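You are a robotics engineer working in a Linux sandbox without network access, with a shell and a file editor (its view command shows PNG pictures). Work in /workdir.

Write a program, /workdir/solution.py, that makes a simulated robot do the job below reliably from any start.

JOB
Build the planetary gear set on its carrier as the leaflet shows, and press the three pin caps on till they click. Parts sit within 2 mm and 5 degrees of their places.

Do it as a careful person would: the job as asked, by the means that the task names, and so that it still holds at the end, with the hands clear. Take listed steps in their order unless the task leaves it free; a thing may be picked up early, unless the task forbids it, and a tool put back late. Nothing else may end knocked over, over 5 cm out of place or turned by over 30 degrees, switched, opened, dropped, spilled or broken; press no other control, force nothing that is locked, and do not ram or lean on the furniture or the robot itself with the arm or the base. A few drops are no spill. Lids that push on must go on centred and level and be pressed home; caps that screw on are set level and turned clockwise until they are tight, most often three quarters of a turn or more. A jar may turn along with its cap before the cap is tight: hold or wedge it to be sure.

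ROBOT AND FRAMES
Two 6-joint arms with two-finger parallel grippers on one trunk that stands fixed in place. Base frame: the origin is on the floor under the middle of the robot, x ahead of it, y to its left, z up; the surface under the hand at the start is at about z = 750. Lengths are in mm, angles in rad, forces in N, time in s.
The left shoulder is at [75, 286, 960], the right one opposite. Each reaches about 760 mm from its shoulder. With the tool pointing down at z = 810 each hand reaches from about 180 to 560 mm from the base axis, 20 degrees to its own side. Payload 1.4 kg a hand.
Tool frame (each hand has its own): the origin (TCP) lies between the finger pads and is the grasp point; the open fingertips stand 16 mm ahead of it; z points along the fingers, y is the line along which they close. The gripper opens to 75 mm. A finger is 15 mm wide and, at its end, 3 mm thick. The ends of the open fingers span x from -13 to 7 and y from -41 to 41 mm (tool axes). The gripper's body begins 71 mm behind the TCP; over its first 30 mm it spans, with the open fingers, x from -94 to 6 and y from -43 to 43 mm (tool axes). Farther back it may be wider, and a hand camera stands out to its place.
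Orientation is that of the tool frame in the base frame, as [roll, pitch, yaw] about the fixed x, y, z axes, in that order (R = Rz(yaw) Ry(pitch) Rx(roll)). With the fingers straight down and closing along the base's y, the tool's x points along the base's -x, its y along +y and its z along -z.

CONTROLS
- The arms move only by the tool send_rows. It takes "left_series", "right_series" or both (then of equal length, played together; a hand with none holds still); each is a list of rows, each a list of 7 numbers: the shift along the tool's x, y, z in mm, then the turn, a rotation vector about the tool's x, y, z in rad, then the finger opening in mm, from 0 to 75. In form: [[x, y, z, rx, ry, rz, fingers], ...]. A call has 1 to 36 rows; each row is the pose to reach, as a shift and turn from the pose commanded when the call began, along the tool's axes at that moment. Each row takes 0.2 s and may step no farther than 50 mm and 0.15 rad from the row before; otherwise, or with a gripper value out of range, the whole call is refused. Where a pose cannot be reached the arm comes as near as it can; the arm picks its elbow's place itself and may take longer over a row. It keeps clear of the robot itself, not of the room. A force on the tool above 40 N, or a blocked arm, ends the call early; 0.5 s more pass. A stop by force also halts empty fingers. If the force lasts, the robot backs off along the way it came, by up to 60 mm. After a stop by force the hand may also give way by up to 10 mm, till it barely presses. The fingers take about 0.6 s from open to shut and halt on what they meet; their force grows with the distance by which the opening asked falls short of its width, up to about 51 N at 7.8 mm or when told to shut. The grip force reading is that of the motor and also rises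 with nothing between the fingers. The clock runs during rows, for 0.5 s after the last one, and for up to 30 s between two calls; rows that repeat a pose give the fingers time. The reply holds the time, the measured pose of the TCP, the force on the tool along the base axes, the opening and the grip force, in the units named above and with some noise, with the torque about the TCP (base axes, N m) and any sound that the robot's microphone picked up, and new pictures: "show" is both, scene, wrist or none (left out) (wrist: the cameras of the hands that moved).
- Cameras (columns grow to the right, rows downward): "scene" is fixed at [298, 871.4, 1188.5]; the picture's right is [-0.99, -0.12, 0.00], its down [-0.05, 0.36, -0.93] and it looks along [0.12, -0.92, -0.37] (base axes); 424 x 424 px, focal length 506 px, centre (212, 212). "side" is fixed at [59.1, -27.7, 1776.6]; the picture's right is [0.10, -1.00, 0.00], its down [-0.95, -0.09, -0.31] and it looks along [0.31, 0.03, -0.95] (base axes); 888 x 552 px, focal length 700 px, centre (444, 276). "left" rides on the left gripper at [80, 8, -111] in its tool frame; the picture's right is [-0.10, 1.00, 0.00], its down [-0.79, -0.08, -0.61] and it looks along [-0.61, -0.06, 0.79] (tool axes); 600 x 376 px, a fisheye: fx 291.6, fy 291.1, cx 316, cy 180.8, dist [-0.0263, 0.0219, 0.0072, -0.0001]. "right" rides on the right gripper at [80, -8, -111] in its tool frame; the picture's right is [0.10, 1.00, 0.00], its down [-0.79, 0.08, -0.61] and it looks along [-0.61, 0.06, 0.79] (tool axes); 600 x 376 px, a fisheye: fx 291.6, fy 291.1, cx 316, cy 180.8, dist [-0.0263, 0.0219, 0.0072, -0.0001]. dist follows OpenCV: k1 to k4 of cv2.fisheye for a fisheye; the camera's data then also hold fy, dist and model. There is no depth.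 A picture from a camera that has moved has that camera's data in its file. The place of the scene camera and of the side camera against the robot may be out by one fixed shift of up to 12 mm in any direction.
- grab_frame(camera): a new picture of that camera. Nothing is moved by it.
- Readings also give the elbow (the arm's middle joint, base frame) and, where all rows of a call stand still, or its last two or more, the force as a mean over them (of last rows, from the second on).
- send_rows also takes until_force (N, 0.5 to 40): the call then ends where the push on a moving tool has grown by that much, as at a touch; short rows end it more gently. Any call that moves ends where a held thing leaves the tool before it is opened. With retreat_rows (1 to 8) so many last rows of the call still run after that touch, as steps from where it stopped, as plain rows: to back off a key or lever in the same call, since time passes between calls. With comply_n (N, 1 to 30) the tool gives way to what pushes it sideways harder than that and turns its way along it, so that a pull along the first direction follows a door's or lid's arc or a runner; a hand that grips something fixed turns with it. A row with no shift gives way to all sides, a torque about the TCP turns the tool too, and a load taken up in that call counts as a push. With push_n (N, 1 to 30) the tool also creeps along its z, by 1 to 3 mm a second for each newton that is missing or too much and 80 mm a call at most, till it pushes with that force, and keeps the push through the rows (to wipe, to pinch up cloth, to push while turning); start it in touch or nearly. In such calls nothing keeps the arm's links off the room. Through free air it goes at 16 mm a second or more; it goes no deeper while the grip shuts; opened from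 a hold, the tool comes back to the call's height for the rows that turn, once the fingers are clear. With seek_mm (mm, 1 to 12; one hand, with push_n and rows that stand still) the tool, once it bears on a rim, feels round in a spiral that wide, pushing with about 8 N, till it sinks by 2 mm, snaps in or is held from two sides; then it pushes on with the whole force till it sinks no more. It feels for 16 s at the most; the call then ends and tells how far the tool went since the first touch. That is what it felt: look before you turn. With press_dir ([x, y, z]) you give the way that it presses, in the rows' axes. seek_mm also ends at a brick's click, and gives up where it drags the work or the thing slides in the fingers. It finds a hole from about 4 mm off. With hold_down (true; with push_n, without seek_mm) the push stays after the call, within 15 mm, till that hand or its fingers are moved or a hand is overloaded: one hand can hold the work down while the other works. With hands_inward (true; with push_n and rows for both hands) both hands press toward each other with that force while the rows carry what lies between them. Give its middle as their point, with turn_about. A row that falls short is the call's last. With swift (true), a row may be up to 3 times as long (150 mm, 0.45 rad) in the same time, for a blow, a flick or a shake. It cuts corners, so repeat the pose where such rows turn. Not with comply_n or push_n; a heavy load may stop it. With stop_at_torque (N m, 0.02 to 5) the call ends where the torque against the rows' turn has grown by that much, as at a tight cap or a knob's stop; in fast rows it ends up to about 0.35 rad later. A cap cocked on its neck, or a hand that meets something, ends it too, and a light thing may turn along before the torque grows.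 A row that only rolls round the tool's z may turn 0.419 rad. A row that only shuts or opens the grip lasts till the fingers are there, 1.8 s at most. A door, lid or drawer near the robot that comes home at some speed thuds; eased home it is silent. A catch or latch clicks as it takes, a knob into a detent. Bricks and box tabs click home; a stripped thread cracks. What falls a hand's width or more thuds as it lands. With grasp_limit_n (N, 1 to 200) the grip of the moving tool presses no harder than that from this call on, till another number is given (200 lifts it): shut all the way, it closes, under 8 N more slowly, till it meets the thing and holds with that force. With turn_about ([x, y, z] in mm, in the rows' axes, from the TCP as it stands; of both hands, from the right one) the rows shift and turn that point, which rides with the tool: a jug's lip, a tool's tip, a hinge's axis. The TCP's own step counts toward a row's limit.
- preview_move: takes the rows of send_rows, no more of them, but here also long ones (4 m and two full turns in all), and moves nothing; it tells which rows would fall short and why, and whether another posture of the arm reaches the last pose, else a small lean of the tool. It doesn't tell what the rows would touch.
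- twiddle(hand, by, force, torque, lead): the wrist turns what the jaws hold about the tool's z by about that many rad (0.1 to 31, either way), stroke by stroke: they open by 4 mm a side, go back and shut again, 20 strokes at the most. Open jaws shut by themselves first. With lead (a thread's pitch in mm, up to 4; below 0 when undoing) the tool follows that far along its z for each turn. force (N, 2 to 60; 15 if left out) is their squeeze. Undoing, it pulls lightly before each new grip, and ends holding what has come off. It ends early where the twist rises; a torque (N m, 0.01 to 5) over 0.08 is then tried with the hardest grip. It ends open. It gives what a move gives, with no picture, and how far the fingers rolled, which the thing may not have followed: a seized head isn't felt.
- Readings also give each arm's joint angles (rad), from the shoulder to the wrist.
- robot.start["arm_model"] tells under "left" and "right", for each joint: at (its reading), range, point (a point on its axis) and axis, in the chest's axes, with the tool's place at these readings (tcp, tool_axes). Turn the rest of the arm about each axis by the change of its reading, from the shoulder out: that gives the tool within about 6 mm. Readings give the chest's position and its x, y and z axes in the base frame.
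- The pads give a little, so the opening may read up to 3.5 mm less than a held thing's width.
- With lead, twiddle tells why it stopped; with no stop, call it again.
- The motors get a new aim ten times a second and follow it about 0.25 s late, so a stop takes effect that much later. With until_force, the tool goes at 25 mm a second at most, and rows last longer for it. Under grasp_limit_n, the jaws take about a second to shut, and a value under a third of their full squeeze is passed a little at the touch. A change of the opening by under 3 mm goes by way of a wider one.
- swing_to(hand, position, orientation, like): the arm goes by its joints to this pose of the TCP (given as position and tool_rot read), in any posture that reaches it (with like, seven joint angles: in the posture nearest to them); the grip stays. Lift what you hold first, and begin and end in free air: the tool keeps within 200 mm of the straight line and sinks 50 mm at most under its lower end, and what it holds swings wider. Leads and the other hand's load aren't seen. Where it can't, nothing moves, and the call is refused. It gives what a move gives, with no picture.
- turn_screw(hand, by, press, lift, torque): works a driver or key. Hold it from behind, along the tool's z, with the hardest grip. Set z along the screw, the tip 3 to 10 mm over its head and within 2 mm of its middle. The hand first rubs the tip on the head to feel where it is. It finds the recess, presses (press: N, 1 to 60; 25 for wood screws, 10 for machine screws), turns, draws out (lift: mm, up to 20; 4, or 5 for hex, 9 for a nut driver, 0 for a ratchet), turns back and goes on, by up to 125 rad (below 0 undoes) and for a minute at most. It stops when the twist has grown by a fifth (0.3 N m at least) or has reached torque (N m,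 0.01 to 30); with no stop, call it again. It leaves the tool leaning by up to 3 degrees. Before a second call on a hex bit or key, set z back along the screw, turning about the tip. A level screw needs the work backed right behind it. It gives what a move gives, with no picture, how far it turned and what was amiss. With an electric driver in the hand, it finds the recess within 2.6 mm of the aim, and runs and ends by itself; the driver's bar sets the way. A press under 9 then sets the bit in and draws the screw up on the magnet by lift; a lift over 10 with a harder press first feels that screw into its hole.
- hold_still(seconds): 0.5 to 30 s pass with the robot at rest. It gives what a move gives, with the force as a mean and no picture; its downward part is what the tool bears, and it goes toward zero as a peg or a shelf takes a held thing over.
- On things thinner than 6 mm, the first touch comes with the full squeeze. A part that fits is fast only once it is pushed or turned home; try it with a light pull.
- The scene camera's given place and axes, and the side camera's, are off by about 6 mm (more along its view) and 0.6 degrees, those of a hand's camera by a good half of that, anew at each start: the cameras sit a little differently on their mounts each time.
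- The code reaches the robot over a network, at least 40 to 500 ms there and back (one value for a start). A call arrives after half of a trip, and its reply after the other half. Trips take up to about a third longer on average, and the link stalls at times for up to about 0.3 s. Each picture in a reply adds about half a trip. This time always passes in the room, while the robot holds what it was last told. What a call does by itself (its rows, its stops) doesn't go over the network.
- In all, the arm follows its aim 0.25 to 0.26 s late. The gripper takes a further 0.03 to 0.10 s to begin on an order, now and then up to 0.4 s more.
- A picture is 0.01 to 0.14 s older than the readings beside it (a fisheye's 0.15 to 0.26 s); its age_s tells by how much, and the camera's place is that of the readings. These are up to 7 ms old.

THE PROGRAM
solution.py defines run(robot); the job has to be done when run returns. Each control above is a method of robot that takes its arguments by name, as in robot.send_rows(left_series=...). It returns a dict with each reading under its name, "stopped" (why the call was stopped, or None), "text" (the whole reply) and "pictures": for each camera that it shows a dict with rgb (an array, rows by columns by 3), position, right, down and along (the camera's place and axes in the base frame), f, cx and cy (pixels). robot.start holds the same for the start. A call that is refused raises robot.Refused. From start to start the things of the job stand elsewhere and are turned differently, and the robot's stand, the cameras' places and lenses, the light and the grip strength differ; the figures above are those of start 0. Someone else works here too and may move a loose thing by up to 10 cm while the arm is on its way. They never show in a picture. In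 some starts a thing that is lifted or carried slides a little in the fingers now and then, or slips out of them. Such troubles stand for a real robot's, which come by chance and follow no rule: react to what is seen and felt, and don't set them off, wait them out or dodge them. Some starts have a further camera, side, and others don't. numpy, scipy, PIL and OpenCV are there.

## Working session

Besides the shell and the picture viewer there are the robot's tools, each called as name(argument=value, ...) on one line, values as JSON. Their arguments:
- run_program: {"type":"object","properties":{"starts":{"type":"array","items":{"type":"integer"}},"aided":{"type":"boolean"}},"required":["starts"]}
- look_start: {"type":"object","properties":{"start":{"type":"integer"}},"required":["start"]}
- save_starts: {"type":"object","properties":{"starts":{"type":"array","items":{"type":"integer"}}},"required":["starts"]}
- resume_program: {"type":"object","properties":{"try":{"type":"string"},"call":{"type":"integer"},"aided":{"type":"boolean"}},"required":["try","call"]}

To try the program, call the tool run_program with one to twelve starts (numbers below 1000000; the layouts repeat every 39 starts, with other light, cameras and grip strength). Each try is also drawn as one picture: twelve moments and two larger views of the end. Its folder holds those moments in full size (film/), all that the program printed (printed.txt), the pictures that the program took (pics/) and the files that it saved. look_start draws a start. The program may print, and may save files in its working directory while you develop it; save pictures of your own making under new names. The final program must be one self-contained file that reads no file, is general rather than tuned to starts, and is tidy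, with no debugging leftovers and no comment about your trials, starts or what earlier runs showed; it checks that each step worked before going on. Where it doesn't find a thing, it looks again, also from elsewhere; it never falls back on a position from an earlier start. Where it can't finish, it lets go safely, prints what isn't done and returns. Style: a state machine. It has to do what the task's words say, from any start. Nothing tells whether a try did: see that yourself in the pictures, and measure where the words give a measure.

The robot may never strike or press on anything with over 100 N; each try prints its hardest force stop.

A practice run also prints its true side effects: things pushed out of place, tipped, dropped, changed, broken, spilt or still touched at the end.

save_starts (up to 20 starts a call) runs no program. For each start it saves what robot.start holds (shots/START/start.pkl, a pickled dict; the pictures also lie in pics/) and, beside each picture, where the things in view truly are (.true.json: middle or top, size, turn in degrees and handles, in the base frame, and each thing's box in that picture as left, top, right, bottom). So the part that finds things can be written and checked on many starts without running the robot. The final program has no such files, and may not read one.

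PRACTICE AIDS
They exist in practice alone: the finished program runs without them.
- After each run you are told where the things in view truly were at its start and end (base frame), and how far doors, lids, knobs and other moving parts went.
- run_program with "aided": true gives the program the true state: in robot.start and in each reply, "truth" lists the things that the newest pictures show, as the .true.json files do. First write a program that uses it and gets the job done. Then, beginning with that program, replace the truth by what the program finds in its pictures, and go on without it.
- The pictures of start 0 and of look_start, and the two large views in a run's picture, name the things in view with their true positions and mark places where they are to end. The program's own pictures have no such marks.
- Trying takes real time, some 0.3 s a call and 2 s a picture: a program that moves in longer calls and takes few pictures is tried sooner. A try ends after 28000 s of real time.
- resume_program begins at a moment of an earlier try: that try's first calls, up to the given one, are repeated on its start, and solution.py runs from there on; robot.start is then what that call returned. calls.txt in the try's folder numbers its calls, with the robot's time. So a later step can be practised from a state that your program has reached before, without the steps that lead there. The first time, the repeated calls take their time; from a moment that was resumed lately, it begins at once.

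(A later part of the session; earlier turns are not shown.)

run_program(starts=[117,118,120,121,122,123,146,138,129,128,131,135])

```text
start 117: the program ran to its end; ended at 1786 s after 618 calls; force stops 0; side effects: carrier spider is still touched; picture: runs/018_start117/film.png
truly, at the start (base frame, mm): pinion washer middle [392.0, -83.0, 751.0], turned -99.0 degrees; needle bearing middle [504.0, -131.0, 760.0], turned -38.0 degrees; planet pinion middle [560.0, -246.0, 760.0], turned -79.0 degrees; pinion washer middle [463.0, -180.0, 751.0], turned -120.0 degrees; needle bearing middle [204.0, -126.0, 760.0], turned -5.0 degrees; planet pinion middle [211.0, -218.0, 760.0], turned -166.0 degrees; pinion washer middle [326.0, -234.0, 751.0], turned -86.0 degrees; needle bearing middle [500.0, 2.0, 760.0], turned 76.0 degrees; planet pinion middle [256.0, -78.0, 760.0], turned -106.0 degrees; sun pinion middle [239.0, 54.0, 773.0], turned -108.0 degrees; ring gear middle [416.0, 252.0, 759.0], turned 133.0 degrees; carrier spider middle [247.0, 291.0, 758.0], turned 2.0 degrees; pin cap middle [388.0, -160.0, 755.0], turned 136.0 degrees; pin cap middle [307.0, 70.0, 755.0], turned -159.0 degrees; pin cap middle [287.0, 125.0, 755.0], turned -6.0 degrees; planet carrier middle [395.0, 65.0, 786.0], turned -90.0 degrees
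truly, at the end (base frame, mm): pinion washer middle [423.0, 83.0, 781.0], turned 18.0 degrees; needle bearing middle [504.0, -131.0, 760.0], turned -38.0 degrees; planet pinion middle [560.0, -246.0, 760.0], turned -79.0 degrees; pinion washer middle [463.0, -180.0, 751.0], turned -120.0 degrees; needle bearing middle [204.0, -126.0, 760.0], turned -5.0 degrees; planet pinion middle [211.0, -218.0, 760.0], turned -166.0 degrees; pinion washer middle [326.0, -234.0, 751.0], turned -86.0 degrees; needle bearing middle [423.0, 83.0, 792.0], turned 175.0 degrees; planet pinion middle [423.0, 83.0, 792.0], turned -26.0 degrees; sun pinion middle [395.0, 66.0, 805.0], turned -122.0 degrees; ring gear middle [416.0, 252.0, 759.0], turned 133.0 degrees; carrier spider middle [394.0, 58.0, 849.0], turned -88.0 degrees; pin cap middle [388.0, -160.0, 755.0], turned 136.0 degrees; pin cap middle [307.0, 70.0, 755.0], turned -159.0 degrees; pin cap middle [287.0, 125.0, 755.0], turned -6.0 degrees; planet carrier middle [395.0, 65.0, 786.0], turned -87.0 degrees
Setback: the spider is no longer there
left to do 1 [] real 2350

start 118: the program ran to its end; ended at 456 s after 159 calls; force stops 0; side effects: none; picture: runs/018_start118/film.png
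truly, at the start (base frame, mm): pinion washer middle [380.0, 91.0, 751.0], turned -96.0 degrees; needle bearing middle [312.0, 65.0, 760.0], turned -35.0 degrees; planet pinion middle [611.0, 53.0, 760.0], turned -69.0 degrees; pinion washer middle [474.0, 32.0, 751.0], turned -108.0 degrees; needle bearing middle [356.0, 38.0, 760.0], turned 22.0 degrees; planet pinion middle [517.0, -25.0, 760.0], turned -141.0 degrees; pinion washer middle [371.0, -55.0, 751.0], turned -100.0 degrees; needle bearing middle [511.0, -137.0, 760.0], turned 100.0 degrees; planet pinion middle [351.0, 272.0, 760.0], turned -137.0 degrees; sun pinion middle [617.0, 186.0, 773.0], turned 122.0 degrees; ring gear middle [584.0, 464.0, 759.0], turned 71.0 degrees; carrier spider middle [377.0, 409.0, 758.0], turned -174.0 degrees; pin cap middle [373.0, 147.0, 755.0], turned 6.0 degrees; pin cap middle [440.0, 80.0, 755.0], turned -22.0 degrees; pin cap middle [301.0, -77.0, 755.0], turned -168.0 degrees; red plug middle [360.0, -312.0, 758.0], turned 0.0 degrees
truly, at the end (base frame, mm): pinion washer middle [380.0, 80.0, 751.0], turned -121.0 degrees; needle bearing middle [312.0, 65.0, 760.0], turned -35.0 degrees; planet pinion middle [611.0, 53.0, 760.0], turned -69.0 degrees; pinion washer middle [474.0, 32.0, 751.0], turned -108.0 degrees; needle bearing middle [356.0, 38.0, 760.0], turned 22.0 degrees; planet pinion middle [517.0, -25.0, 760.0], turned -141.0 degrees; pinion washer middle [371.0, -55.0, 751.0], turned -100.0 degrees; needle bearing middle [511.0, -137.0, 760.0], turned 100.0 degrees; planet pinion middle [351.0, 272.0, 760.0], turned -137.0 degrees; sun pinion middle [617.0, 186.0, 773.0], turned 122.0 degrees; ring gear middle [584.0, 464.0, 759.0], turned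 71.0 degrees; carrier spider middle [377.0, 409.0, 758.0], turned -174.0 degrees; pin cap middle [373.0, 147.0, 755.0], turned 6.0 degrees; pin cap middle [440.0, 80.0, 755.0], turned -22.0 degrees; pin cap middle [301.0, -77.0, 755.0], turned -168.0 degrees; red plug middle [360.0, -312.0, 758.0], turned 0.0 degrees
Setback: row 1 steps farther than a row can; nothing moved
Setback: the arm did not get there
Setback: the arm did not get there
Setback: the washer has slipped out
left to do 5 [] real 484

start 120: the program ran to its end; ended at 1791 s after 634 calls; force stops 0; side effects: carrier spider is still touched; picture: runs/018_start120/film.png
truly, at the start (base frame, mm): pinion washer middle [348.0, 1.0, 751.0], turned -83.0 degrees; needle bearing middle [263.0, 198.0, 760.0], turned 75.0 degrees; planet pinion middle [245.0, -102.0, 760.0], turned 61.0 degrees; pinion washer middle [313.0, -58.0, 751.0], turned -68.0 degrees; needle bearing middle [351.0, 127.0, 760.0], turned -10.0 degrees; planet pinion middle [515.0, -195.0, 760.0], turned 125.0 degrees; pinion washer middle [445.0, -141.0, 751.0], turned -57.0 degrees; needle bearing middle [270.0, -268.0, 760.0], turned 97.0 degrees; planet pinion middle [466.0, -55.0, 760.0], turned -37.0 degrees; sun pinion middle [313.0, 186.0, 773.0], turned -15.0 degrees; ring gear middle [501.0, 242.0, 759.0], turned -98.0 degrees; carrier spider middle [289.0, 295.0, 758.0], turned 116.0 degrees; pin cap middle [379.0, 178.0, 755.0], turned 160.0 degrees; pin cap middle [557.0, -59.0, 755.0], turned 15.0 degrees; pin cap middle [328.0, -106.0, 755.0], turned 22.0 degrees; planet carrier middle [445.0, 65.0, 786.0], turned -90.0 degrees
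truly, at the end (base frame, mm): pinion washer middle [475.0, 80.0, 781.0], turned -53.0 degrees; needle bearing middle [475.0, 80.0, 792.0], turned 80.0 degrees; planet pinion middle [475.0, 80.0, 792.0], turned 152.0 degrees; pinion washer middle [313.0, -58.0, 751.0], turned -68.0 degrees; needle bearing middle [351.0, 127.0, 760.0], turned -10.0 degrees; planet pinion middle [515.0, -195.0, 760.0], turned 125.0 degrees; pinion washer middle [445.0, -141.0, 751.0], turned -57.0 degrees; needle bearing middle [270.0, -268.0, 760.0], turned 97.0 degrees; planet pinion middle [466.0, -55.0, 760.0], turned -37.0 degrees; sun pinion middle [446.0, 64.0, 805.0], turned -55.0 degrees; ring gear middle [501.0, 242.0, 759.0], turned -98.0 degrees; carrier spider middle [454.0, 68.0, 833.0], turned 29.0 degrees; pin cap middle [379.0, 178.0, 755.0], turned 160.0 degrees; pin cap middle [557.0, -59.0, 755.0], turned 15.0 degrees; pin cap middle [328.0, -106.0, 755.0], turned 22.0 degrees; planet carrier middle [445.0, 65.0, 786.0], turned -92.0 degrees
left to do 1 [] real 2441

start 121: the program ran to its end; ended at 1785 s after 616 calls; force stops 0; side effects: carrier spider is still touched; picture: runs/018_start121/film.png
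truly, at the start (base frame, mm): pinion washer middle [265.0, -14.0, 751.0], turned -51.0 degrees; needle bearing middle [346.0, 141.0, 760.0], turned -80.0 degrees; planet pinion middle [259.0, -277.0, 760.0], turned -154.0 degrees; pinion washer middle [420.0, -188.0, 751.0], turned -92.0 degrees; needle bearing middle [449.0, -299.0, 760.0], turned 89.0 degrees; planet pinion middle [515.0, -235.0, 760.0], turned -177.0 degrees; pinion washer middle [321.0, -148.0, 751.0], turned -78.0 degrees; needle bearing middle [315.0, 25.0, 760.0], turned 89.0 degrees; planet pinion middle [578.0, 4.0, 760.0], turned -112.0 degrees; sun pinion middle [270.0, -74.0, 773.0], turned 127.0 degrees; ring gear middle [538.0, 248.0, 759.0], turned 0.0 degrees; carrier spider middle [335.0, 301.0, 758.0], turned 21.0 degrees; pin cap middle [458.0, -88.0, 755.0], turned 67.0 degrees; pin cap middle [335.0, 210.0, 755.0], turned 172.0 degrees; pin cap middle [469.0, -161.0, 755.0], turned -82.0 degrees; planet carrier middle [445.0, 65.0, 786.0], turned -90.0 degrees
truly, at the end (base frame, mm): pinion washer middle [265.0, -14.0, 751.0], turned -51.0 degrees; needle bearing middle [346.0, 141.0, 760.0], turned -80.0 degrees; planet pinion middle [259.0, -277.0, 760.0], turned -154.0 degrees; pinion washer middle [420.0, -188.0, 751.0], turned -92.0 degrees; needle bearing middle [449.0, -299.0, 760.0], turned 89.0 degrees; planet pinion middle [515.0, -235.0, 760.0], turned -177.0 degrees; pinion washer middle [474.0, 81.0, 781.0], turned -20.0 degrees; needle bearing middle [474.0, 81.0, 792.0], turned 115.0 degrees; planet pinion middle [475.0, 81.0, 792.0], turned -103.0 degrees; sun pinion middle [445.0, 64.0, 805.0], turned 98.0 degrees; ring gear middle [538.0, 248.0,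 759.0], turned 0.0 degrees; carrier spider middle [450.0, 70.0, 845.0], turned 31.0 degrees; pin cap middle [458.0, -88.0, 755.0], turned 67.0 degrees; pin cap middle [335.0, 210.0, 755.0], turned 172.0 degrees; pin cap middle [469.0, -161.0, 755.0], turned -82.0 degrees; planet carrier middle [445.0, 65.0, 786.0], turned -91.0 degrees
left to do 1 [] real 2322

start 122: the program ran to its end; ended at 1657 s after 562 calls; force stops 0; side effects: carrier spider is still touched; picture: runs/018_start122/film.png
truly, at the start (base frame, mm): pinion washer middle [290.0, 1.0, 751.0], turned -72.0 degrees; needle bearing middle [491.0, -112.0, 760.0], turned 8.0 degrees; planet pinion middle [534.0, -33.0, 760.0], turned 99.0 degrees; pinion washer middle [449.0, -116.0, 751.0], turned -102.0 degrees; needle bearing middle [229.0, -86.0, 760.0], turned 104.0 degrees; planet pinion middle [471.0, -46.0, 760.0], turned 52.0 degrees; pinion washer middle [225.0, -170.0, 751.0], turned -73.0 degrees; needle bearing middle [478.0, -284.0, 760.0], turned 11.0 degrees; planet pinion middle [388.0, -138.0, 760.0], turned 51.0 degrees; sun pinion middle [245.0, 222.0, 773.0], turned 71.0 degrees; ring gear middle [452.0, 239.0, 759.0], turned 168.0 degrees; carrier spider middle [282.0, 313.0, 758.0], turned -174.0 degrees; pin cap middle [190.0, 85.0, 755.0], turned -114.0 degrees; pin cap middle [399.0, -57.0, 755.0], turned -139.0 degrees; pin cap middle [510.0, -172.0, 755.0], turned -1.0 degrees; red plug middle [260.0, -412.0, 758.0], turned 0.0 degrees
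truly, at the end (base frame, mm): pinion washer middle [425.0, 81.0, 781.0], turned -37.0 degrees; needle bearing middle [491.0, -112.0, 760.0], turned 8.0 degrees; planet pinion middle [534.0, -33.0, 760.0], turned 99.0 degrees; pinion washer middle [449.0, -116.0, 751.0], turned -102.0 degrees; needle bearing middle [425.0, 81.0, 792.0], turned 123.0 degrees; planet pinion middle [471.0, -46.0, 760.0], turned 52.0 degrees; pinion washer middle [225.0, -170.0, 751.0], turned -73.0 degrees; needle bearing middle [478.0, -284.0, 760.0], turned 11.0 degrees; planet pinion middle [425.0, 81.0, 792.0], turned 67.0 degrees; sun pinion middle [395.0, 66.0, 805.0], turned 16.0 degrees; ring gear middle [452.0, 239.0, 759.0], turned 168.0 degrees; carrier spider middle [388.0, 70.0, 846.0], turned 149.0 degrees; pin cap middle [190.0, 85.0, 755.0], turned -114.0 degrees; pin cap middle [399.0, -57.0, 755.0], turned -139.0 degrees; pin cap middle [510.0, -172.0, 755.0], turned -1.0 degrees; planet carrier middle [395.0, 65.0, 786.0], turned -92.0 degrees
left to do 1 [] real 2169

start 123: the program ran to its end; ended at 864 s after 316 calls; force stops 0; side effects: none; picture: runs/018_start123/film.png
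truly, at the start (base frame, mm): pinion washer middle [488.0, -117.0, 751.0], turned -74.0 degrees; needle bearing middle [238.0, 40.0, 760.0], turned 97.0 degrees; planet pinion middle [436.0, -169.0, 760.0], turned -110.0 degrees; pinion washer middle [312.0, -197.0, 751.0], turned -83.0 degrees; needle bearing middle [353.0, 138.0, 760.0], turned 47.0 degrees; planet pinion middle [431.0, 125.0, 760.0], turned -2.0 degrees; pinion washer middle [410.0, -229.0, 751.0], turned -85.0 degrees; needle bearing middle [454.0, -73.0, 760.0], turned 62.0 degrees; planet pinion middle [508.0, -183.0, 760.0], turned 104.0 degrees; sun pinion middle [528.0, 167.0, 773.0], turned 95.0 degrees; ring gear middle [410.0, 250.0, 759.0], turned 171.0 degrees; carrier spider middle [319.0, -14.0, 758.0], turned -118.0 degrees; pin cap middle [564.0, -99.0, 755.0], turned 148.0 degrees; pin cap middle [257.0, -190.0, 755.0], turned -76.0 degrees; pin cap middle [567.0, -251.0, 755.0], turned -100.0 degrees; planet carrier middle [445.0, 15.0, 786.0], turned -90.0 degrees
truly, at the end (base frame, mm): pinion washer middle [488.0, -117.0, 751.0], turned -74.0 degrees; needle bearing middle [474.0, 32.0, 792.0], turned 177.0 degrees; planet pinion middle [436.0, -169.0, 760.0], turned -110.0 degrees; pinion washer middle [474.0, 32.0, 781.0], turned -63.0 degrees; needle bearing middle [353.0, 138.0, 760.0], turned 47.0 degrees; planet pinion middle [431.0, 125.0, 760.0], turned -2.0 degrees; pinion washer middle [410.0, -229.0, 751.0], turned -85.0 degrees; needle bearing middle [454.0, -73.0, 760.0], turned 62.0 degrees; planet pinion middle [508.0, -183.0, 760.0], turned 104.0 degrees; sun pinion middle [489.0, 163.0, 773.0], turned 140.0 degrees; ring gear middle [410.0, 250.0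, 759.0], turned 171.0 degrees; carrier spider middle [319.0, -14.0, 758.0], turned -118.0 degrees; pin cap middle [564.0, -99.0, 755.0], turned 148.0 degrees; pin cap middle [257.0, -190.0, 755.0], turned -76.0 degrees; pin cap middle [567.0, -251.0, 755.0], turned -100.0 degrees; red plug middle [310.0, -462.0, 758.0], turned 0.0 degrees
Setback: a pose is out of reach
Setback: the arm did not get there
left to do 3 [] real 967

start 146: the program ran to its end; ended at 1525 s after 548 calls; force stops 0; side effects: carrier spider is still touched; picture: runs/018_start146/film.png
truly, at the start (base frame, mm): pinion washer middle [349.0, -143.0, 751.0], turned -55.0 degrees; needle bearing middle [236.0, -71.0, 760.0], turned -66.0 degrees; planet pinion middle [434.0, -133.0, 760.0], turned 160.0 degrees; pinion washer middle [200.0, -210.0, 751.0], turned -82.0 degrees; needle bearing middle [247.0, -121.0, 760.0], turned -23.0 degrees; planet pinion middle [346.0, -365.0, 760.0], turned -112.0 degrees; pinion washer middle [397.0, -228.0, 751.0], turned -116.0 degrees; needle bearing middle [287.0, 68.0, 760.0], turned 64.0 degrees; planet pinion middle [210.0, -286.0, 760.0], turned 165.0 degrees; sun pinion middle [485.0, 64.0, 773.0], turned -7.0 degrees; ring gear middle [372.0, 207.0, 759.0], turned -114.0 degrees; carrier spider middle [194.0, 204.0, 758.0], turned 117.0 degrees; pin cap middle [473.0, -251.0, 755.0], turned -145.0 degrees; pin cap middle [336.0, -213.0, 755.0], turned 33.0 degrees; pin cap middle [373.0, -306.0, 755.0], turned 37.0 degrees; planet carrier middle [345.0, -35.0, 786.0], turned -90.0 degrees
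truly, at the end (base frame, mm): pinion washer middle [374.0, -19.0, 781.0], turned -38.0 degrees; needle bearing middle [236.0, -71.0, 760.0], turned -66.0 degrees; planet pinion middle [374.0, -20.0, 792.0], turned 177.0 degrees; pinion washer middle [200.0, -210.0, 751.0], turned -82.0 degrees; needle bearing middle [247.0, -121.0, 760.0], turned -23.0 degrees; planet pinion middle [346.0, -365.0, 760.0], turned -112.0 degrees; pinion washer middle [397.0, -228.0, 751.0], turned -116.0 degrees; needle bearing middle [374.0, -19.0, 792.0], turned 52.0 degrees; planet pinion middle [210.0, -286.0, 760.0], turned 165.0 degrees; sun pinion middle [345.0, -35.0, 805.0], turned -79.0 degrees; ring gear middle [372.0, 207.0, 759.0], turned -114.0 degrees; carrier spider middle [337.0, -31.0, 845.0], turned 149.0 degrees; pin cap middle [473.0, -251.0, 755.0], turned -145.0 degrees; pin cap middle [336.0, -213.0, 755.0], turned 33.0 degrees; pin cap middle [373.0, -306.0, 755.0], turned 37.0 degrees; planet carrier middle [345.0, -35.0, 786.0], turned -92.0 degrees
Setback: the spider is no longer there
left to do 1 [] real 2053

start 138: the program ran to its end; ended at 241 s after 107 calls; force stops 0; side effects: none; picture: runs/018_start138/film.png
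truly, at the start (base frame, mm): pinion washer middle [459.0, -131.0, 751.0], turned -94.0 degrees; needle bearing middle [311.0, -323.0, 760.0], turned 139.0 degrees; planet pinion middle [455.0, -329.0, 760.0], turned -9.0 degrees; pinion washer middle [382.0, -107.0, 760.0], turned -96.0 degrees; needle bearing middle [519.0, -90.0, 760.0], turned -57.0 degrees; planet pinion middle [347.0, 113.0, 760.0], turned 61.0 degrees; pinion washer middle [282.0, -131.0, 751.0], turned -58.0 degrees; needle bearing middle [472.0, -173.0, 760.0], turned 4.0 degrees; planet pinion middle [624.0, -247.0, 760.0], turned 87.0 degrees; sun pinion middle [282.0, -45.0, 773.0], turned 37.0 degrees; ring gear middle [438.0, 237.0, 759.0], turned 97.0 degrees; carrier spider middle [284.0, 235.0, 758.0], turned 69.0 degrees; pin cap middle [568.0, -146.0, 755.0], turned -19.0 degrees; pin cap middle [490.0, -239.0, 755.0], turned -85.0 degrees; pin cap middle [430.0, -244.0, 755.0], turned -115.0 degrees; planet carrier middle [445.0, 15.0, 786.0], turned -90.0 degrees
truly, at the end (base frame, mm): pinion washer middle [459.0, -131.0, 751.0], turned -94.0 degrees; needle bearing middle [311.0, -323.0, 760.0], turned 139.0 degrees; planet pinion middle [455.0, -329.0, 760.0], turned -9.0 degrees; pinion washer middle [382.0, -107.0, 760.0], turned -96.0 degrees; needle bearing middle [519.0, -90.0, 760.0], turned -57.0 degrees; planet pinion middle [347.0, 113.0, 760.0], turned 61.0 degrees; pinion washer middle [255.0, -85.0, 751.0], turned -108.0 degrees; needle bearing middle [472.0, -173.0, 760.0], turned 4.0 degrees; planet pinion middle [624.0, -247.0, 760.0], turned 87.0 degrees; sun pinion middle [282.0, -45.0, 773.0], turned 37.0 degrees; ring gear middle [438.0, 237.0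, 759.0], turned 97.0 degrees; carrier spider middle [284.0, 235.0, 758.0], turned 69.0 degrees; pin cap middle [568.0, -146.0, 755.0], turned -19.0 degrees; pin cap middle [490.0, -239.0, 755.0], turned -85.0 degrees; pin cap middle [430.0, -244.0, 755.0], turned -115.0 degrees; red plug middle [310.0, -462.0, 758.0], turned 0.0 degrees
Setback: a pose is out of reach
Setback: the washer is no longer there
left to do 5 [] real 305

start 129: the program ran to its end; ended at 773 s after 290 calls; force stops 0; side effects: none; picture: runs/018_start129/film.png
truly, at the start (base frame, mm): pinion washer middle [428.0, -91.0, 756.0], turned -90.0 degrees; needle bearing middle [477.0, -158.0, 760.0], turned -23.0 degrees; planet pinion middle [514.0, -106.0, 760.0], turned 28.0 degrees; pinion washer middle [519.0, -213.0, 751.0], turned -111.0 degrees; needle bearing middle [398.0, -40.0, 760.0], turned -52.0 degrees; planet pinion middle [312.0, -48.0, 760.0], turned -80.0 degrees; pinion washer middle [381.0, -227.0, 751.0], turned -105.0 degrees; needle bearing middle [321.0, -187.0, 760.0], turned 124.0 degrees; planet pinion middle [289.0, -136.0, 760.0], turned -173.0 degrees; sun pinion middle [342.0, 237.0, 773.0], turned 69.0 degrees; ring gear middle [550.0, 180.0, 759.0], turned -20.0 degrees; carrier spider middle [362.0, 107.0, 758.0], turned 149.0 degrees; pin cap middle [720.0, -206.0, 755.0], turned 33.0 degrees; pin cap middle [637.0, -167.0, 755.0], turned 15.0 degrees; pin cap middle [616.0, -246.0, 755.0], turned -11.0 degrees; red plug middle [360.0, -462.0, 758.0], turned 0.0 degrees
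truly, at the end (base frame, mm): pinion washer middle [428.0, -91.0, 756.0], turned -90.0 degrees; needle bearing middle [477.0, -158.0, 760.0], turned -23.0 degrees; planet pinion middle [514.0, -106.0, 760.0], turned 28.0 degrees; pinion washer middle [502.0, -222.0, 751.0], turned -143.0 degrees; needle bearing middle [398.0, -40.0, 760.0], turned -52.0 degrees; planet pinion middle [312.0, -48.0, 760.0], turned -80.0 degrees; pinion washer middle [381.0, -227.0, 751.0], turned -105.0 degrees; needle bearing middle [321.0, -187.0, 760.0], turned 124.0 degrees; planet pinion middle [289.0, -136.0, 760.0], turned -173.0 degrees; sun pinion middle [342.0, 237.0, 773.0], turned 69.0 degrees; ring gear middle [550.0, 180.0, 759.0], turned -20.0 degrees; carrier spider middle [362.0, 107.0, 758.0], turned 149.0 degrees; pin cap middle [720.0, -206.0, 755.0], turned 33.0 degrees; pin cap middle [637.0, -167.0, 755.0], turned 15.0 degrees; pin cap middle [616.0, -246.0, 755.0], turned -11.0 degrees; red plug middle [360.0, -462.0, 758.0], turned 0.0 degrees
Setback: a pose is out of reach
Setback: the washer does not go in
left to do 5 [] real 843

start 128: the program ran to its end; ended at 1827 s after 611 calls; force stops 0; side effects: carrier spider is still touched; picture: runs/018_start128/film.png
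truly, at the start (base frame, mm): pinion washer middle [431.0, -95.0, 751.0], turned -60.0 degrees; needle bearing middle [453.0, 122.0, 760.0], turned 51.0 degrees; planet pinion middle [501.0, 27.0, 760.0], turned -2.0 degrees; pinion washer middle [406.0, -158.0, 751.0], turned -85.0 degrees; needle bearing middle [255.0, -235.0, 760.0], turned 18.0 degrees; planet pinion middle [471.0, -202.0, 760.0], turned -151.0 degrees; pinion washer middle [306.0, -283.0, 751.0], turned -104.0 degrees; needle bearing middle [588.0, -151.0, 760.0], turned -96.0 degrees; planet pinion middle [387.0, -248.0, 760.0], turned -170.0 degrees; sun pinion middle [298.0, 291.0, 773.0], turned 1.0 degrees; ring gear middle [241.0, 6.0, 759.0], turned 30.0 degrees; carrier spider middle [458.0, 248.0, 758.0], turned -143.0 degrees; pin cap middle [277.0, -169.0, 755.0], turned -154.0 degrees; pin cap middle [230.0, -133.0, 755.0], turned 63.0 degrees; pin cap middle [488.0, -153.0, 755.0], turned -84.0 degrees; planet carrier middle [395.0, 15.0, 786.0], turned -90.0 degrees
truly, at the end (base frame, mm): pinion washer middle [431.0, -95.0, 751.0], turned -60.0 degrees; needle bearing middle [453.0, 122.0, 760.0], turned 51.0 degrees; planet pinion middle [424.0, 30.0, 792.0], turned 109.0 degrees; pinion washer middle [424.0, 30.0, 781.0], turned -57.0 degrees; needle bearing middle [255.0, -235.0, 760.0], turned 18.0 degrees; planet pinion middle [471.0, -202.0, 760.0], turned -151.0 degrees; pinion washer middle [306.0, -283.0, 751.0], turned -104.0 degrees; needle bearing middle [424.0, 30.0, 792.0], turned -102.0 degrees; planet pinion middle [387.0, -248.0, 760.0], turned -170.0 degrees; sun pinion middle [396.0, 15.0, 805.0], turned -80.0 degrees; ring gear middle [241.0, 6.0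, 759.0], turned 30.0 degrees; carrier spider middle [388.0, 19.0, 844.0], turned 149.0 degrees; pin cap middle [277.0, -169.0, 755.0], turned -154.0 degrees; pin cap middle [230.0, -133.0, 755.0], turned 63.0 degrees; pin cap middle [488.0, -153.0, 755.0], turned -84.0 degrees; planet carrier middle [395.0, 15.0, 786.0], turned -92.0 degrees
Setback: a pose is out of reach
left to do 1 [] real 2327

start 131: the program ran to its end; ended at 3 s after 1 calls; force stops 0; side effects: none; picture: runs/018_start131/film.png
truly, at the start (base frame, mm): pinion washer middle [227.0, 4.0, 751.0], turned -106.0 degrees; needle bearing middle [401.0, 269.0, 760.0], turned -18.0 degrees; planet pinion middle [283.0, -238.0, 760.0], turned 18.0 degrees; pinion washer middle [427.0, -133.0, 751.0], turned -97.0 degrees; needle bearing middle [340.0, -257.0, 760.0], turned -177.0 degrees; planet pinion middle [441.0, -75.0, 760.0], turned -100.0 degrees; pinion washer middle [366.0, -171.0, 751.0], turned -63.0 degrees; needle bearing middle [446.0, 2.0, 760.0], turned -108.0 degrees; planet pinion middle [451.0, -243.0, 760.0], turned 143.0 degrees; sun pinion middle [271.0, 63.0, 773.0], turned 57.0 degrees; ring gear middle [480.0, 367.0, 759.0], turned -88.0 degrees; carrier spider middle [233.0, 386.0, 758.0], turned 150.0 degrees; pin cap middle [278.0, 126.0, 755.0], turned 136.0 degrees; pin cap middle [269.0, -33.0, 755.0], turned 67.0 degrees; pin cap middle [184.0, -31.0, 755.0], turned -172.0 degrees; planet carrier middle [395.0, 115.0, 786.0], turned -90.0 degrees
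truly, at the end (base frame, mm): pinion washer middle [227.0, 4.0, 751.0], turned -106.0 degrees; needle bearing middle [401.0, 269.0, 760.0], turned -18.0 degrees; planet pinion middle [283.0, -238.0, 760.0], turned 18.0 degrees; pinion washer middle [427.0, -133.0, 751.0], turned -97.0 degrees; needle bearing middle [340.0, -257.0, 760.0], turned -177.0 degrees; planet pinion middle [441.0, -75.0, 760.0], turned -100.0 degrees; pinion washer middle [366.0, -171.0, 751.0], turned -63.0 degrees; needle bearing middle [446.0, 2.0, 760.0], turned -108.0 degrees; planet pinion middle [451.0, -243.0, 760.0], turned 143.0 degrees; sun pinion middle [271.0, 63.0, 773.0], turned 57.0 degrees; ring gear middle [480.0, 367.0, 759.0], turned -88.0 degrees; carrier spider middle [233.0, 386.0, 758.0], turned 150.0 degrees; pin cap middle [278.0, 126.0, 755.0], turned 136.0 degrees; pin cap middle [269.0, -33.0, 755.0], turned 67.0 degrees; pin cap middle [184.0, -31.0, 755.0], turned -172.0 degrees; red plug middle [260.0, -362.0, 758.0], turned 0.0 degrees
Setback: the way is out of reach
Setback: the way is out of reach
Setback: the way is out of reach
Setback: the way is out of reach
Setback: the way is out of reach
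Setback: the way is out of reach
Setback: the way is out of reach
Setback: the way is out of reach
left to do 5 [] real 2

start 135: the program ran to its end; ended at 2380 s after 795 calls; force stops 0; side effects: carrier spider is still touched; picture: runs/018_start135/film.png
truly, at the start (base frame, mm): pinion washer middle [369.0, -63.0, 751.0], turned -89.0 degrees; needle bearing middle [520.0, 160.0, 760.0], turned 162.0 degrees; planet pinion middle [211.0, -179.0, 760.0], turned 10.0 degrees; pinion washer middle [407.0, -123.0, 751.0], turned -122.0 degrees; needle bearing middle [382.0, 239.0, 760.0], turned 83.0 degrees; planet pinion middle [394.0, -200.0, 760.0], turned 48.0 degrees; pinion washer middle [414.0, -43.0, 751.0], turned -77.0 degrees; needle bearing middle [256.0, 84.0, 760.0], turned -101.0 degrees; planet pinion middle [331.0, -190.0, 760.0], turned -168.0 degrees; sun pinion middle [236.0, 341.0, 773.0], turned -56.0 degrees; ring gear middle [483.0, 323.0, 759.0], turned -117.0 degrees; carrier spider middle [337.0, 313.0, 758.0], turned -75.0 degrees; pin cap middle [270.0, 1.0, 755.0], turned 107.0 degrees; pin cap middle [296.0, 83.0, 755.0], turned 104.0 degrees; pin cap middle [505.0, 64.0, 755.0], turned 85.0 degrees; planet carrier middle [395.0, 115.0, 786.0], turned -90.0 degrees
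truly, at the end (base frame, mm): pinion washer middle [369.0, -63.0, 751.0], turned -89.0 degrees; needle bearing middle [520.0, 160.0, 760.0], turned 162.0 degrees; planet pinion middle [211.0, -179.0, 760.0], turned 10.0 degrees; pinion washer middle [407.0, -123.0, 751.0], turned -122.0 degrees; needle bearing middle [425.0, 131.0, 792.0], turned -169.0 degrees; planet pinion middle [394.0, -200.0, 760.0], turned 48.0 degrees; pinion washer middle [425.0, 131.0, 781.0], turned -27.0 degrees; needle bearing middle [256.0, 84.0, 760.0], turned -101.0 degrees; planet pinion middle [425.0, 131.0, 792.0], turned -57.0 degrees; sun pinion middle [396.0, 115.0, 805.0], turned -103.0 degrees; ring gear middle [483.0, 323.0, 759.0], turned -117.0 degrees; carrier spider middle [396.0, 106.0, 842.0], turned -92.0 degrees; pin cap middle [270.0, 1.0, 755.0], turned 107.0 degrees; pin cap middle [296.0, 83.0, 755.0], turned 104.0 degrees; pin cap middle [505.0, 64.0, 755.0], turned 85.0 degrees; planet carrier middle [395.0, 115.0, 786.0], turned -92.0 degrees
Setback: the planet does not go in
left to do 1 [] real 2956
```

```bash
cd /workdir && grep -h TRIAL runs/018_*/notes.txt | python3 -c "
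import sys,collections
d=collections.defaultdict(list)
for l in sys.stdin:
    p=l.split(); i=p.index('TRIAL'); d[(p[i+1],p[i+2])].append(int(p[i+3]))
for k in sorted(d): print(k, len(d[k]), sorted(d[k]))
"; for s in 118 123 138 129 128 131 135; do echo == $s; grep -E "SETBACK|\* " runs/018_start$s/notes.txt | grep -v TRIAL | cut -c1-170 | head -40; done
```

```text
('planet', 'direct') 34 [0, 0, 0, 0, 0, 0, 0, 0, 0, 0, 0, 0, 0, 0, 0, 0, 0, 0, 0, 0, 0, 0, 0, 0, 0, 0, 0, 0, 0, 0, 0, 0, 0, 0]
('planet', 'nut') 15 [1, 1, 1, 1, 1, 2, 9, 9, 9, 9, 9, 9, 9, 9, 9]
('planet', 'peck') 15 [1, 1, 1, 1, 2, 2, 3, 4, 4, 4, 9, 9, 9, 9, 9]
('planet', 'scoop') 15 [1, 1, 1, 2, 9, 9, 9, 9, 9, 9, 9, 9, 9, 9, 9]
('planet', 'spiral') 15 [1, 1, 1, 2, 9, 9, 9, 9, 9, 9, 9, 9, 9, 9, 9]
('planet', 'star2') 14 [1, 1, 1, 1, 9, 9, 9, 9, 9, 9, 9, 9, 9, 9]
('planet', 'star6') 14 [1, 1, 1, 1, 3, 9, 9, 9, 9, 9, 9, 9, 9, 9]
('spider', 'direct') 46 [0, 0, 0, 0, 0, 0, 0, 0, 0, 0, 0, 0, 0, 0, 0, 0, 0, 0, 0, 0, 0, 0, 0, 0, 0, 0, 0, 0, 0, 0, 0, 0, 0, 0, 0, 0, 0, 0, 0, 0, 0, 0, 0, 0, 0, 0]
('spider', 'nut') 12 [1, 1, 1, 1, 1, 1, 1, 1, 1, 1, 1, 2]
('spider', 'peck') 14 [1, 1, 1, 1, 1, 1, 2, 2, 3, 3, 9, 9, 9, 9]
('spider', 'scoop') 14 [1, 1, 1, 1, 1, 1, 1, 1, 1, 1, 1, 1, 9, 9]
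('spider', 'spiral') 11 [1, 1, 1, 1, 1, 1, 1, 1, 4, 4, 9]
('spider', 'star2') 14 [1, 1, 1, 1, 1, 1, 1, 1, 3, 9, 9, 9, 9, 9]
('spider', 'star6') 12 [1, 1, 1, 1, 1, 1, 1, 1, 1, 1, 2, 2]
('washer', 'direct') 61 [0, 0, 0, 0, 0, 0, 0, 0, 0, 0, 0, 0, 0, 0, 0, 0, 0, 0, 0, 0, 0, 0, 0, 0, 0, 0, 0, 0, 0, 0, 0, 0, 0, 0, 0, 0, 0, 0, 0, 0, 0, 0, 0, 0, 0, 0, 0, 0, 0, 0, 0, 0, 0, 0, 0, 0, 0, 0, 0, 0, 0]
('washer', 'nut') 15 [1, 1, 1, 1, 1, 1, 1, 1, 1, 1, 1, 1, 1, 9, 9]
('washer', 'peck') 15 [1, 1, 1, 1, 2, 2, 2, 3, 4, 4, 9, 9, 9, 9, 9]
('washer', 'scoop') 16 [1, 1, 1, 1, 1, 1, 1, 1, 1, 1, 2, 2, 3, 9, 9, 9]
('washer', 'spiral') 15 [1, 1, 9, 9, 9, 9, 9, 9, 9, 9, 9, 9, 9, 9, 9]
('washer', 'star2') 15 [9, 9, 9, 9, 9, 9, 9, 9, 9, 9, 9, 9, 9, 9, 9]
('washer', 'star6') 14 [1, 1, 4, 9, 9, 9, 9, 9, 9, 9, 9, 9, 9, 9]
== 118
75 * STEP 10 washer [367.25  90.48 750.18] left lean 0 pick 330 put 350 cost 2.9 
143 SETBACK row 1 steps farther than a row can; nothing moved
146 SETBACK the arm did not get there
149 SETBACK the arm did not get there
157 SETBACK the washer has slipped out
== 123
76 * STEP 10 washer [ 309.83 -193.49  750.31] right lean 20 pick 20 put 40 cost 4.7 
217 *   lowered to 0.9 [ 1.62 -0.4   0.94] [2.  1.3 4.6]
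225 * STEP 11 bearing [232.38  42.55 750.  ] left lean 0 pick 300 put 20 cost 0.3 
248 *   lowered to -2.2 [-1.44  1.65 -2.18] [-2.4  1.1 -0.6]
255 * STEP 12 sun [522.04 173.3  750.  ] left lean 0 pick 320 put 300 cost 0.1 
276 *   lowered to 20.8 [-2.93  0.94 20.79] [ 3.8 -3.6  2.2]
281 *   lowered to 20.4 [-3.99  1.25 20.47] [-2.5  1.9  3.2]
286 *   lowered to 22.0 [-2.47  1.61 22.  ] [-2.   0.3  3.3]
291 *   lowered to 22.6 [-3.14  3.25 22.76] [ 1.5 -1.2  3.2]
296 *   lowered to 22.4 [-3.74  4.55 22.43] [ 3.1 -2.7  4. ]
302 *   lowered to 22.8 [-4.49  4.59 22.92] [ 1.9 -1.2  5.4]
303 SETBACK a pose is out of reach
305 SETBACK the arm did not get there
== 138
46 * carrier turned -2.9
51 * carrier turned 2.8
71 * carrier turned 1.7
77 * STEP 10 washer [ 279.91 -134.46  750.95] left lean 0 pick 320 put 20 cost 3.2 
87 SETBACK a pose is out of reach
100 * carrier turned -2.7
104 * STEP 10 washer [ 284.58 -130.93  753.72] left lean 10 pick 290 put 340 cost 3.4 
106 SETBACK the washer is no longer there
== 129
76 * STEP 10 washer [ 506.68 -219.1   750.44] right lean 20 pick 10 put 40 cost 4.7 
86 SETBACK a pose is out of reach
100 * STEP 10 washer [ 491.79 -227.1   749.8 ] right lean 30 pick 10 put 10 cost 7.0 
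222 *   lowered to 34.7 [ 6.93  4.58 34.05] [-2.7 -2.7  2.7]
230 *   lowered to 23.6 [ 0.44  0.23 23.46] [0.7 0.6 7.6]
236 *   lowered to 23.1 [-1.02 -0.68 23.06] [-4.6 -4.1  5. ]
242 *   lowered to 23.5 [ 0.55  0.58 23.23] [-3.4 -3.2  5.6]
248 *   lowered to 23.0 [-0.19 -0.88 22.96] [-2.2 -0.6  6.9]
254 *   lowered to 23.1 [-0.03  1.4  22.99] [-1.3 -0.8  6.7]
260 *   lowered to 23.1 [-1.26 -1.14 23.12] [-4.7 -4.2  5.6]
266 *   lowered to 23.7 [ 1.97  1.06 23.51] [-1.  -0.8  6.8]
273 *   lowered to 22.5 [-0.46  0.51 22.48] [-4.6 -1.6  8.9]
280 *   lowered to 23.5 [ 0.65 -0.38 23.27] [-4.7 -2.6  7.6]
280 SETBACK the washer does not go in
== 128
76 * STEP 10 washer [ 404.54 -151.33  750.09] right lean 0 pick 20 put 350 cost 3.2 
86 SETBACK a pose is out of reach
100 * STEP 10 washer [ 404.72 -155.56  750.5 ] right lean 10 pick 50 put 40 cost 3.5 
234 *   lowered to 33.7 [ 3.23  2.51 33.71] [0.7 1.3 4.8]
245 *   lowered to 0.7 [0.37 0.7  0.66] [0.1 0.8 4.2]
252 * STEP 11 bearing [ 586.07 -141.29  750.  ] right lean 20 pick 20 put 40 cost 1.8 
279 *   lowered to -1.6 [ 1.76 -0.54 -1.56] [-3.9 -3.5  4.8]
287 * STEP 12 sun [287.98 296.56 750.  ] left lean 0 pick 0 put 310 cost 0.0 
311 *   lowered to -2.2 [ 0.77 -0.87 -2.29] [ 0.6 -1.3  3.4]
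318 * STEP 13 planet [495.5   35.37 750.  ] left lean 0 pick 260 put 10 cost 0.7 
470 *   lowered to -2.0 [ 1.22 -0.39 -2.03] [ 2.7 -0.2  3.3]
477 * STEP 14 spider [455.17 261.24 750.  ] left lean 0 pick 340 put 633 cost 0.7 
== 131
0 SETBACK the way is out of reach
0 SETBACK the way is out of reach
0 SETBACK the way is out of reach
0 SETBACK the way is out of reach
0 SETBACK the way is out of reach
1 SETBACK the way is out of reach
1 SETBACK the way is out of reach
1 SETBACK the way is out of reach
== 135
75 * STEP 10 washer [407.6  -34.24 750.11] left lean 0 pick 310 put 340 cost 2.9 
202 *   lowered to 30.1 [ 1.17 -1.64 29.84] [-0.3  0.5  5.6]
208 *   lowered to 30.2 [ 4.2  -1.56 29.84] [-0.5  0.1  4.9]
214 *   lowered to 30.7 [ 2.62 -1.26 30.43] [ 1.1 -0.6  5.5]
220 *   lowered to 30.9 [ 0.59 -0.68 30.7 ] [-0.8  0.9  5.7]
226 *   lowered to 30.7 [ 2.6  -1.95 30.4 ] [ 2.8 -0.1  6.4]
233 *   lowered to 29.3 [ 4.9  -2.86 28.75] [-0.7  0.7  7. ]
240 *   lowered to 29.2 [ 4.02 -1.89 28.75] [-2.   0.7  7.8]
249 *   lowered to 13.0 [-3.32  1.37 13.21] [-1.2  1.2  5.6]
257 *   lowered to 1.6 [-4.39  2.95  2.05] [0.5 0.  7.5]
264 * STEP 11 bearing [367.82 247.23 750.  ] left lean 0 pick 350 put 340 cost 0.0 
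277 * carrier turned -1.6
290 *   lowered to -1.0 [ 0.1   0.72 -1.1 ] [-2.   2.3  4. ]
297 * STEP 12 sun [218.64 345.18 750.  ] left lean 0 pick 20 put 350 cost 0.0 
321 *   lowered to -1.6 [ 0.93 -0.53 -1.72] [-0.2 -0.3  1.8]
328 * STEP 13 planet [ 329.71 -183.05  750.  ] left lean 20 pick 300 put 20 cost 2.0 
461 *   lowered to 21.3 [ 0.62 -0.38 21.14] [-1.5  1.   3. ]
466 *   lowered to 21.5 [ 1.14 -0.54 21.41] [-2.   0.1  7.6]
470 *   lowered to 22.4 [-0.29  0.05 22.11] [-2.7  0.8  6. ]
475 *   lowered to 21.7 [ 1.58 -0.37 21.59] [-2.5  0.8  6.6]
480 *   lowered to 21.7 [ 1.06 -0.4  21.47] [-4.   1.8  7.2]
486 *   lowered to 21.4 [ 1.42  1.11 21.35] [-5.9  3.7  8.9]
491 *   lowered to 22.0 [-1.09 -0.42 21.87] [-3.6  2.   7.2]
497 *   lowered to 21.5 [ 2.72 -0.14 21.3 ] [-3.1  1.7  9.5]
503 *   lowered to 21.4 [-0.35 -0.9  21.28] [-3.5  1.3 10.9]
509 *   lowered to 21.6 [ 2.44 -0.44 21.43] [-2.7  2.7 10.4]
509 SETBACK the planet does not go in
521 * STEP 13 planet [ 263.61 -126.24  750.  ] left lean 0 pick 300 put 50 cost 0.5 
664 *   lowered to -1.6 [ 1.39 -0.24 -1.65] [1.2 0.4 3.4]
671 * STEP 14 spider [318.14 328.46 750.  ] left lean 0 pick 20 put 4 cost 1.2 
```

```bash
cd /workdir && for s in 138 129 128; do echo == $s; awk '$1>=76 && $1<=106' runs/018_start$s/notes.txt | cut -c1-200 | head -60; done
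```

```text
== 138
77 inspected washer [ 279.91 -134.46  750.95] 4.0 [ 0.24  0.46 -0.  ] 2
77 STATE pick
77 * STEP 10 washer [ 279.91 -134.46  750.95] left lean 0 pick 320 put 20 cost 3.2 
79 pregrasp washer [ 0.74  0.39 -0.07] 0.81 1.00
80 descend [-0.99 -0.29 18.25] [ 0.2   0.06 -0.05] lead [ 2.17  0.67 -0.25] lag 0.0 [-3.   5.1  1.1] 0.9
81 descend [0.21 0.21 9.75] [0.19 0.14 0.18] lead [1.66 0.38 1.25] lag 0.0 [ 2.  -2.8  0.2] 0.6
82 descend [ 1.31 -1.09  9.25] [-0.39 -0.2   0.18] lead [ 0.42  1.53 -5.25] lag 6.5 [-1.   1.1  1.2] 0.6
83 descend [ 1.31 -1.29  9.05] [-0.31 -0.11  0.07] lead [  0.42   1.73 -12.05] lag 13.3 [ 0.4 -2.1  4.1] 0.6
83 table touched at 3.05
84 gripped 22.4 [ 1.64 -0.04  2.91] held [ 1.92  0.   19.07]
85 gauge [-0.38  0.09 -0.03] [-0.01 -0.26  0.  ] 0.86 0.74
87 STATE place
87 SETBACK a pose is out of reach
87 STATE recover
88 STATE set_aside
90 held -0.5:0.76 -0.8:0.72 -1.3:0.57 -11.8:0.18 [-0.15  0.21] [-0.71  0.07  0.  ]
91 descend [-0.1   0.3  16.85] [0.18 0.19 0.16] lead [ 0.33 -0.67  0.14] lag 0.0 [ 0.4  0.4 -0.1] 0.3
92 descend [ 1.4  -2.4  13.25] [-0.45 -0.32 -0.13] lead [-1.1   1.81 -3.26] lag 3.4 [-0.6  0.8 -0.3] 0.3
93 descend [-0.3   0.7   6.45] [-0.22 -0.09 -0.13] lead [-0.39  0.39 -0.71] lag 0.8 [ 1.  -2.4  0.5] 0.4
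94 descend [-0.3   0.1   6.15] [-0.22 -0.21 -0.13] lead [-0.39  0.99 -6.86] lag 7.0 [0.5 0.4 1.7] 0.4
95 descend [0.8  0.9  5.65] [-0.33 -0.21 -0.01] lead [ -1.49   0.19 -12.5 ] lag 12.6 [-3.5  5.7  4.1] 0.4
97 STATE choose
97 STATE inspect
100 * carrier turned -2.7
104 inspected washer [ 284.58 -130.93  753.72] 4.0 [ 0.86  0.19 -0.  ] 2
104 STATE pick
104 * STEP 10 washer [ 284.58 -130.93  753.72] left lean 10 pick 290 put 340 cost 3.4 
106 pregrasp washer [ 0.27  3.81 -0.06] 0.12 1.00
106 SETBACK the washer is no longer there
106 STATE recover
106 STATE choose
106 STATE give_up
106 STATE finish
== 129
76 inspected washer [ 506.68 -219.1   750.44] 4.0 [-1.26  1.46  0.  ] 2
76 STATE pick
76 * STEP 10 washer [ 506.68 -219.1   750.44] right lean 20 pick 10 put 40 cost 4.7 
78 pregrasp washer [-0.08 -1.16 -0.17] 0.87 1.00
79 descend [ 1.1   0.91 20.5 ] [ 0.16 -0.2  -0.11] lead [-1.37 -0.9  -2.55] lag 0.0 [-0.2  0.2 -0.3] 0.4
80 descend [-1.2   0.21 13.  ] [ 0.04  0.02 -0.16] lead [ 0.16 -0.83 -2.05] lag 0.0 [-2.1  0.3  0.6] 0.5
81 descend [-0.4   0.61  8.9 ] [ 0.01  0.42 -0.16] lead [ 0.2  -1.38 -1.95] lag 0.0 [-1.1  0.3  0.2] 0.4
82 descend [0.9  0.71 6.7 ] [ 0.03  0.19 -0.16] lead [-1.1  -1.48 -6.75] lag 4.8 [-1.7 -0.9  3.9] 0.4
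82 table touched at 0.70
83 gripped 22.4 [2.9  1.71 0.96] held [ 6.47  0.   16.96]
84 gauge [ 0.56 -0.5  -0.21] [ 0.24 -0.12 -0.06] 0.85 0.78
86 STATE place
86 SETBACK a pose is out of reach
86 STATE recover
87 STATE set_aside
89 held -0.0:0.91 -0.1:0.91 -6.2:0.11 -7.4:0.15 [ 0.04 -0.07] [-0.16 -0.09 -0.  ]
90 descend [-0.25 -0.66 18.67] [ 0.16  0.37 -0.11] lead [ 0.97 -0.29 -1.75] lag 0.0 [2.  0.5 0.1] -0.0
91 descend [ 0.95  0.44 12.47] [-0.08  0.01  0.  ] lead [-0.06 -0.93 -2.55] lag 0.8 [0.2 0.  0.3] 0.1
92 descend [ 1.55 -0.56  8.97] [-0.01 -0.33  0.03] lead [-1.32 -0.23 -2.53] lag 0.8 [-0.5  0.4 -0.3] -0.1
93 descend [ 2.85 -0.46  6.07] [ 0.07 -0.73  0.05] lead [-2.62 -0.33 -6.63] lag 4.9 [-0.6 -0.4  3.2] -0.1
95 STATE choose
95 STATE inspect
100 inspected washer [ 491.79 -227.1   749.8 ] 4.0 [ 0.23  1.41 -0.  ] 2
100 STATE pick
100 * STEP 10 washer [ 491.79 -227.1   749.8 ] right lean 30 pick 10 put 10 cost 7.0 
102 pregrasp washer [-0.53 -0.85 -0.11] 0.88 1.00
103 descend [ 0.13 -0.63 20.47] [-0.06  0.14  0.05] lead [-0.12 -0.55 -2.55] lag 0.0 [-3.3  0.   0.8] 1.5
104 descend [ 1.53 -0.03 14.07] [-0.06 -0.03 -0.12] lead [-1.61 -0.71 -3.15] lag 0.6 [-0.3  0.3  2.6] 1.9
105 descend [ 0.03 -0.83  9.47] [ 0.04  0.09 -0.17] lead [-1.17  0.11 -3.63] lag 1.1 [1.1 0.  0.9] 1.5
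106 descend [-0.17  0.17  6.47] [ 0.04  0.09 -0.17] lead [-0.97 -0.89 -7.63] lag 5.1 [-3.2 -0.8  4.6] 1.5
106 table touched at 0.47
== 128
76 inspected washer [ 404.54 -151.33  750.09] 4.0 [ 0.04  0.36 -0.  ] 2
76 STATE pick
76 * STEP 10 washer [ 404.54 -151.33  750.09] right lean 0 pick 20 put 350 cost 3.2 
78 pregrasp washer [ 0.08 -0.26  0.2 ] 0.90 1.00
79 descend [-1.03 -0.48 20.47] [-0.04  0.02  0.17] lead [-0.42 -0.54 -2.44] lag 0.0 [-0.7  0.  -0.5] 0.8
80 descend [-0.93 -0.68 13.17] [-0.11  0.29 -0.17] lead [ 0.21 -0.   -2.14] lag 0.0 [ 2.8  1.6 -0.6] 0.3
81 descend [-0.03  0.52  9.67] [-0.04  0.02 -0.06] lead [-0.04 -0.73 -2.81] lag 0.7 [-0.5  0.7  0.1] 0.2
82 descend [0.07 0.22 8.67] [-0.04  0.02 -0.06] lead [-0.12 -0.79 -8.81] lag 6.7 [-1.2 -1.2  4.3] 0.2
82 table touched at 2.67
83 gripped 22.4 [ 0.72 -0.02  2.57] held [ 0.09  0.   18.66]
84 gauge [ 0.17 -0.2  -0.01] [ 0.14 -0.13  0.01] 0.82 0.72
86 STATE place
86 SETBACK a pose is out of reach
86 STATE recover
87 STATE set_aside
89 held -0.1:0.90 -0.3:0.94 -8.3:0.11 -10.5:0.16 [-0.05  0.07] [ 0.11 -0.16  0.  ]
90 descend [ 0.59  0.05 19.96] [ 0.23 -0.22  0.02] lead [-0.86 -1.19 -2.93] lag 0.0 [0.  1.  1.1] 0.9
91 descend [-1.41 -0.95 11.46] [-0.14  0.3   0.02] lead [ 0.72 -0.22 -1.43] lag 0.0 [-1.3 -0.8  0.7] 0.8
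92 descend [0.59 0.25 6.46] [-0.06  0.06  0.08] lead [-0.29 -0.75 -3.43] lag 2.0 [-2.  -0.2  0.9] 0.8
93 descend [0.79 0.35 6.36] [-0.06  0.06  0.08] lead [-0.49 -0.85 -9.79] lag 8.4 [1.5 0.1 3.7] 0.8
95 STATE choose
95 STATE inspect
100 inspected washer [ 404.72 -155.56  750.5 ] 4.0 [-0.11  0.81  0.  ] 2
100 STATE pick
100 * STEP 10 washer [ 404.72 -155.56  750.5 ] right lean 10 pick 50 put 40 cost 3.5 
102 pregrasp washer [ 0.46 -0.42  0.06] 0.90 1.00
103 descend [-0.85 -0.32 20.61] [0.03 0.03 0.04] lead [-0.34  0.14 -2.57] lag 0.0 [-0.4  1.2  0.3] 0.4
104 descend [-0.15 -0.92 12.91] [ 0.03  0.19 -0.11] lead [-0.45  0.96 -1.87] lag 0.0 [0.9 0.1 0.2] 0.3
105 descend [-0.85 -0.52  9.61] [-0.01  0.23 -0.23] lead [ 0.36  1.2  -2.48] lag 0.6 [-0.4  0.   0.5] 0.4
106 descend [-0.05  0.98  8.21] [-0.09  0.16 -0.08] lead [ 0.15  0.06 -8.08] lag 6.2 [ 0.1 -0.3  4. ] 0.4
106 table touched at 2.21
```

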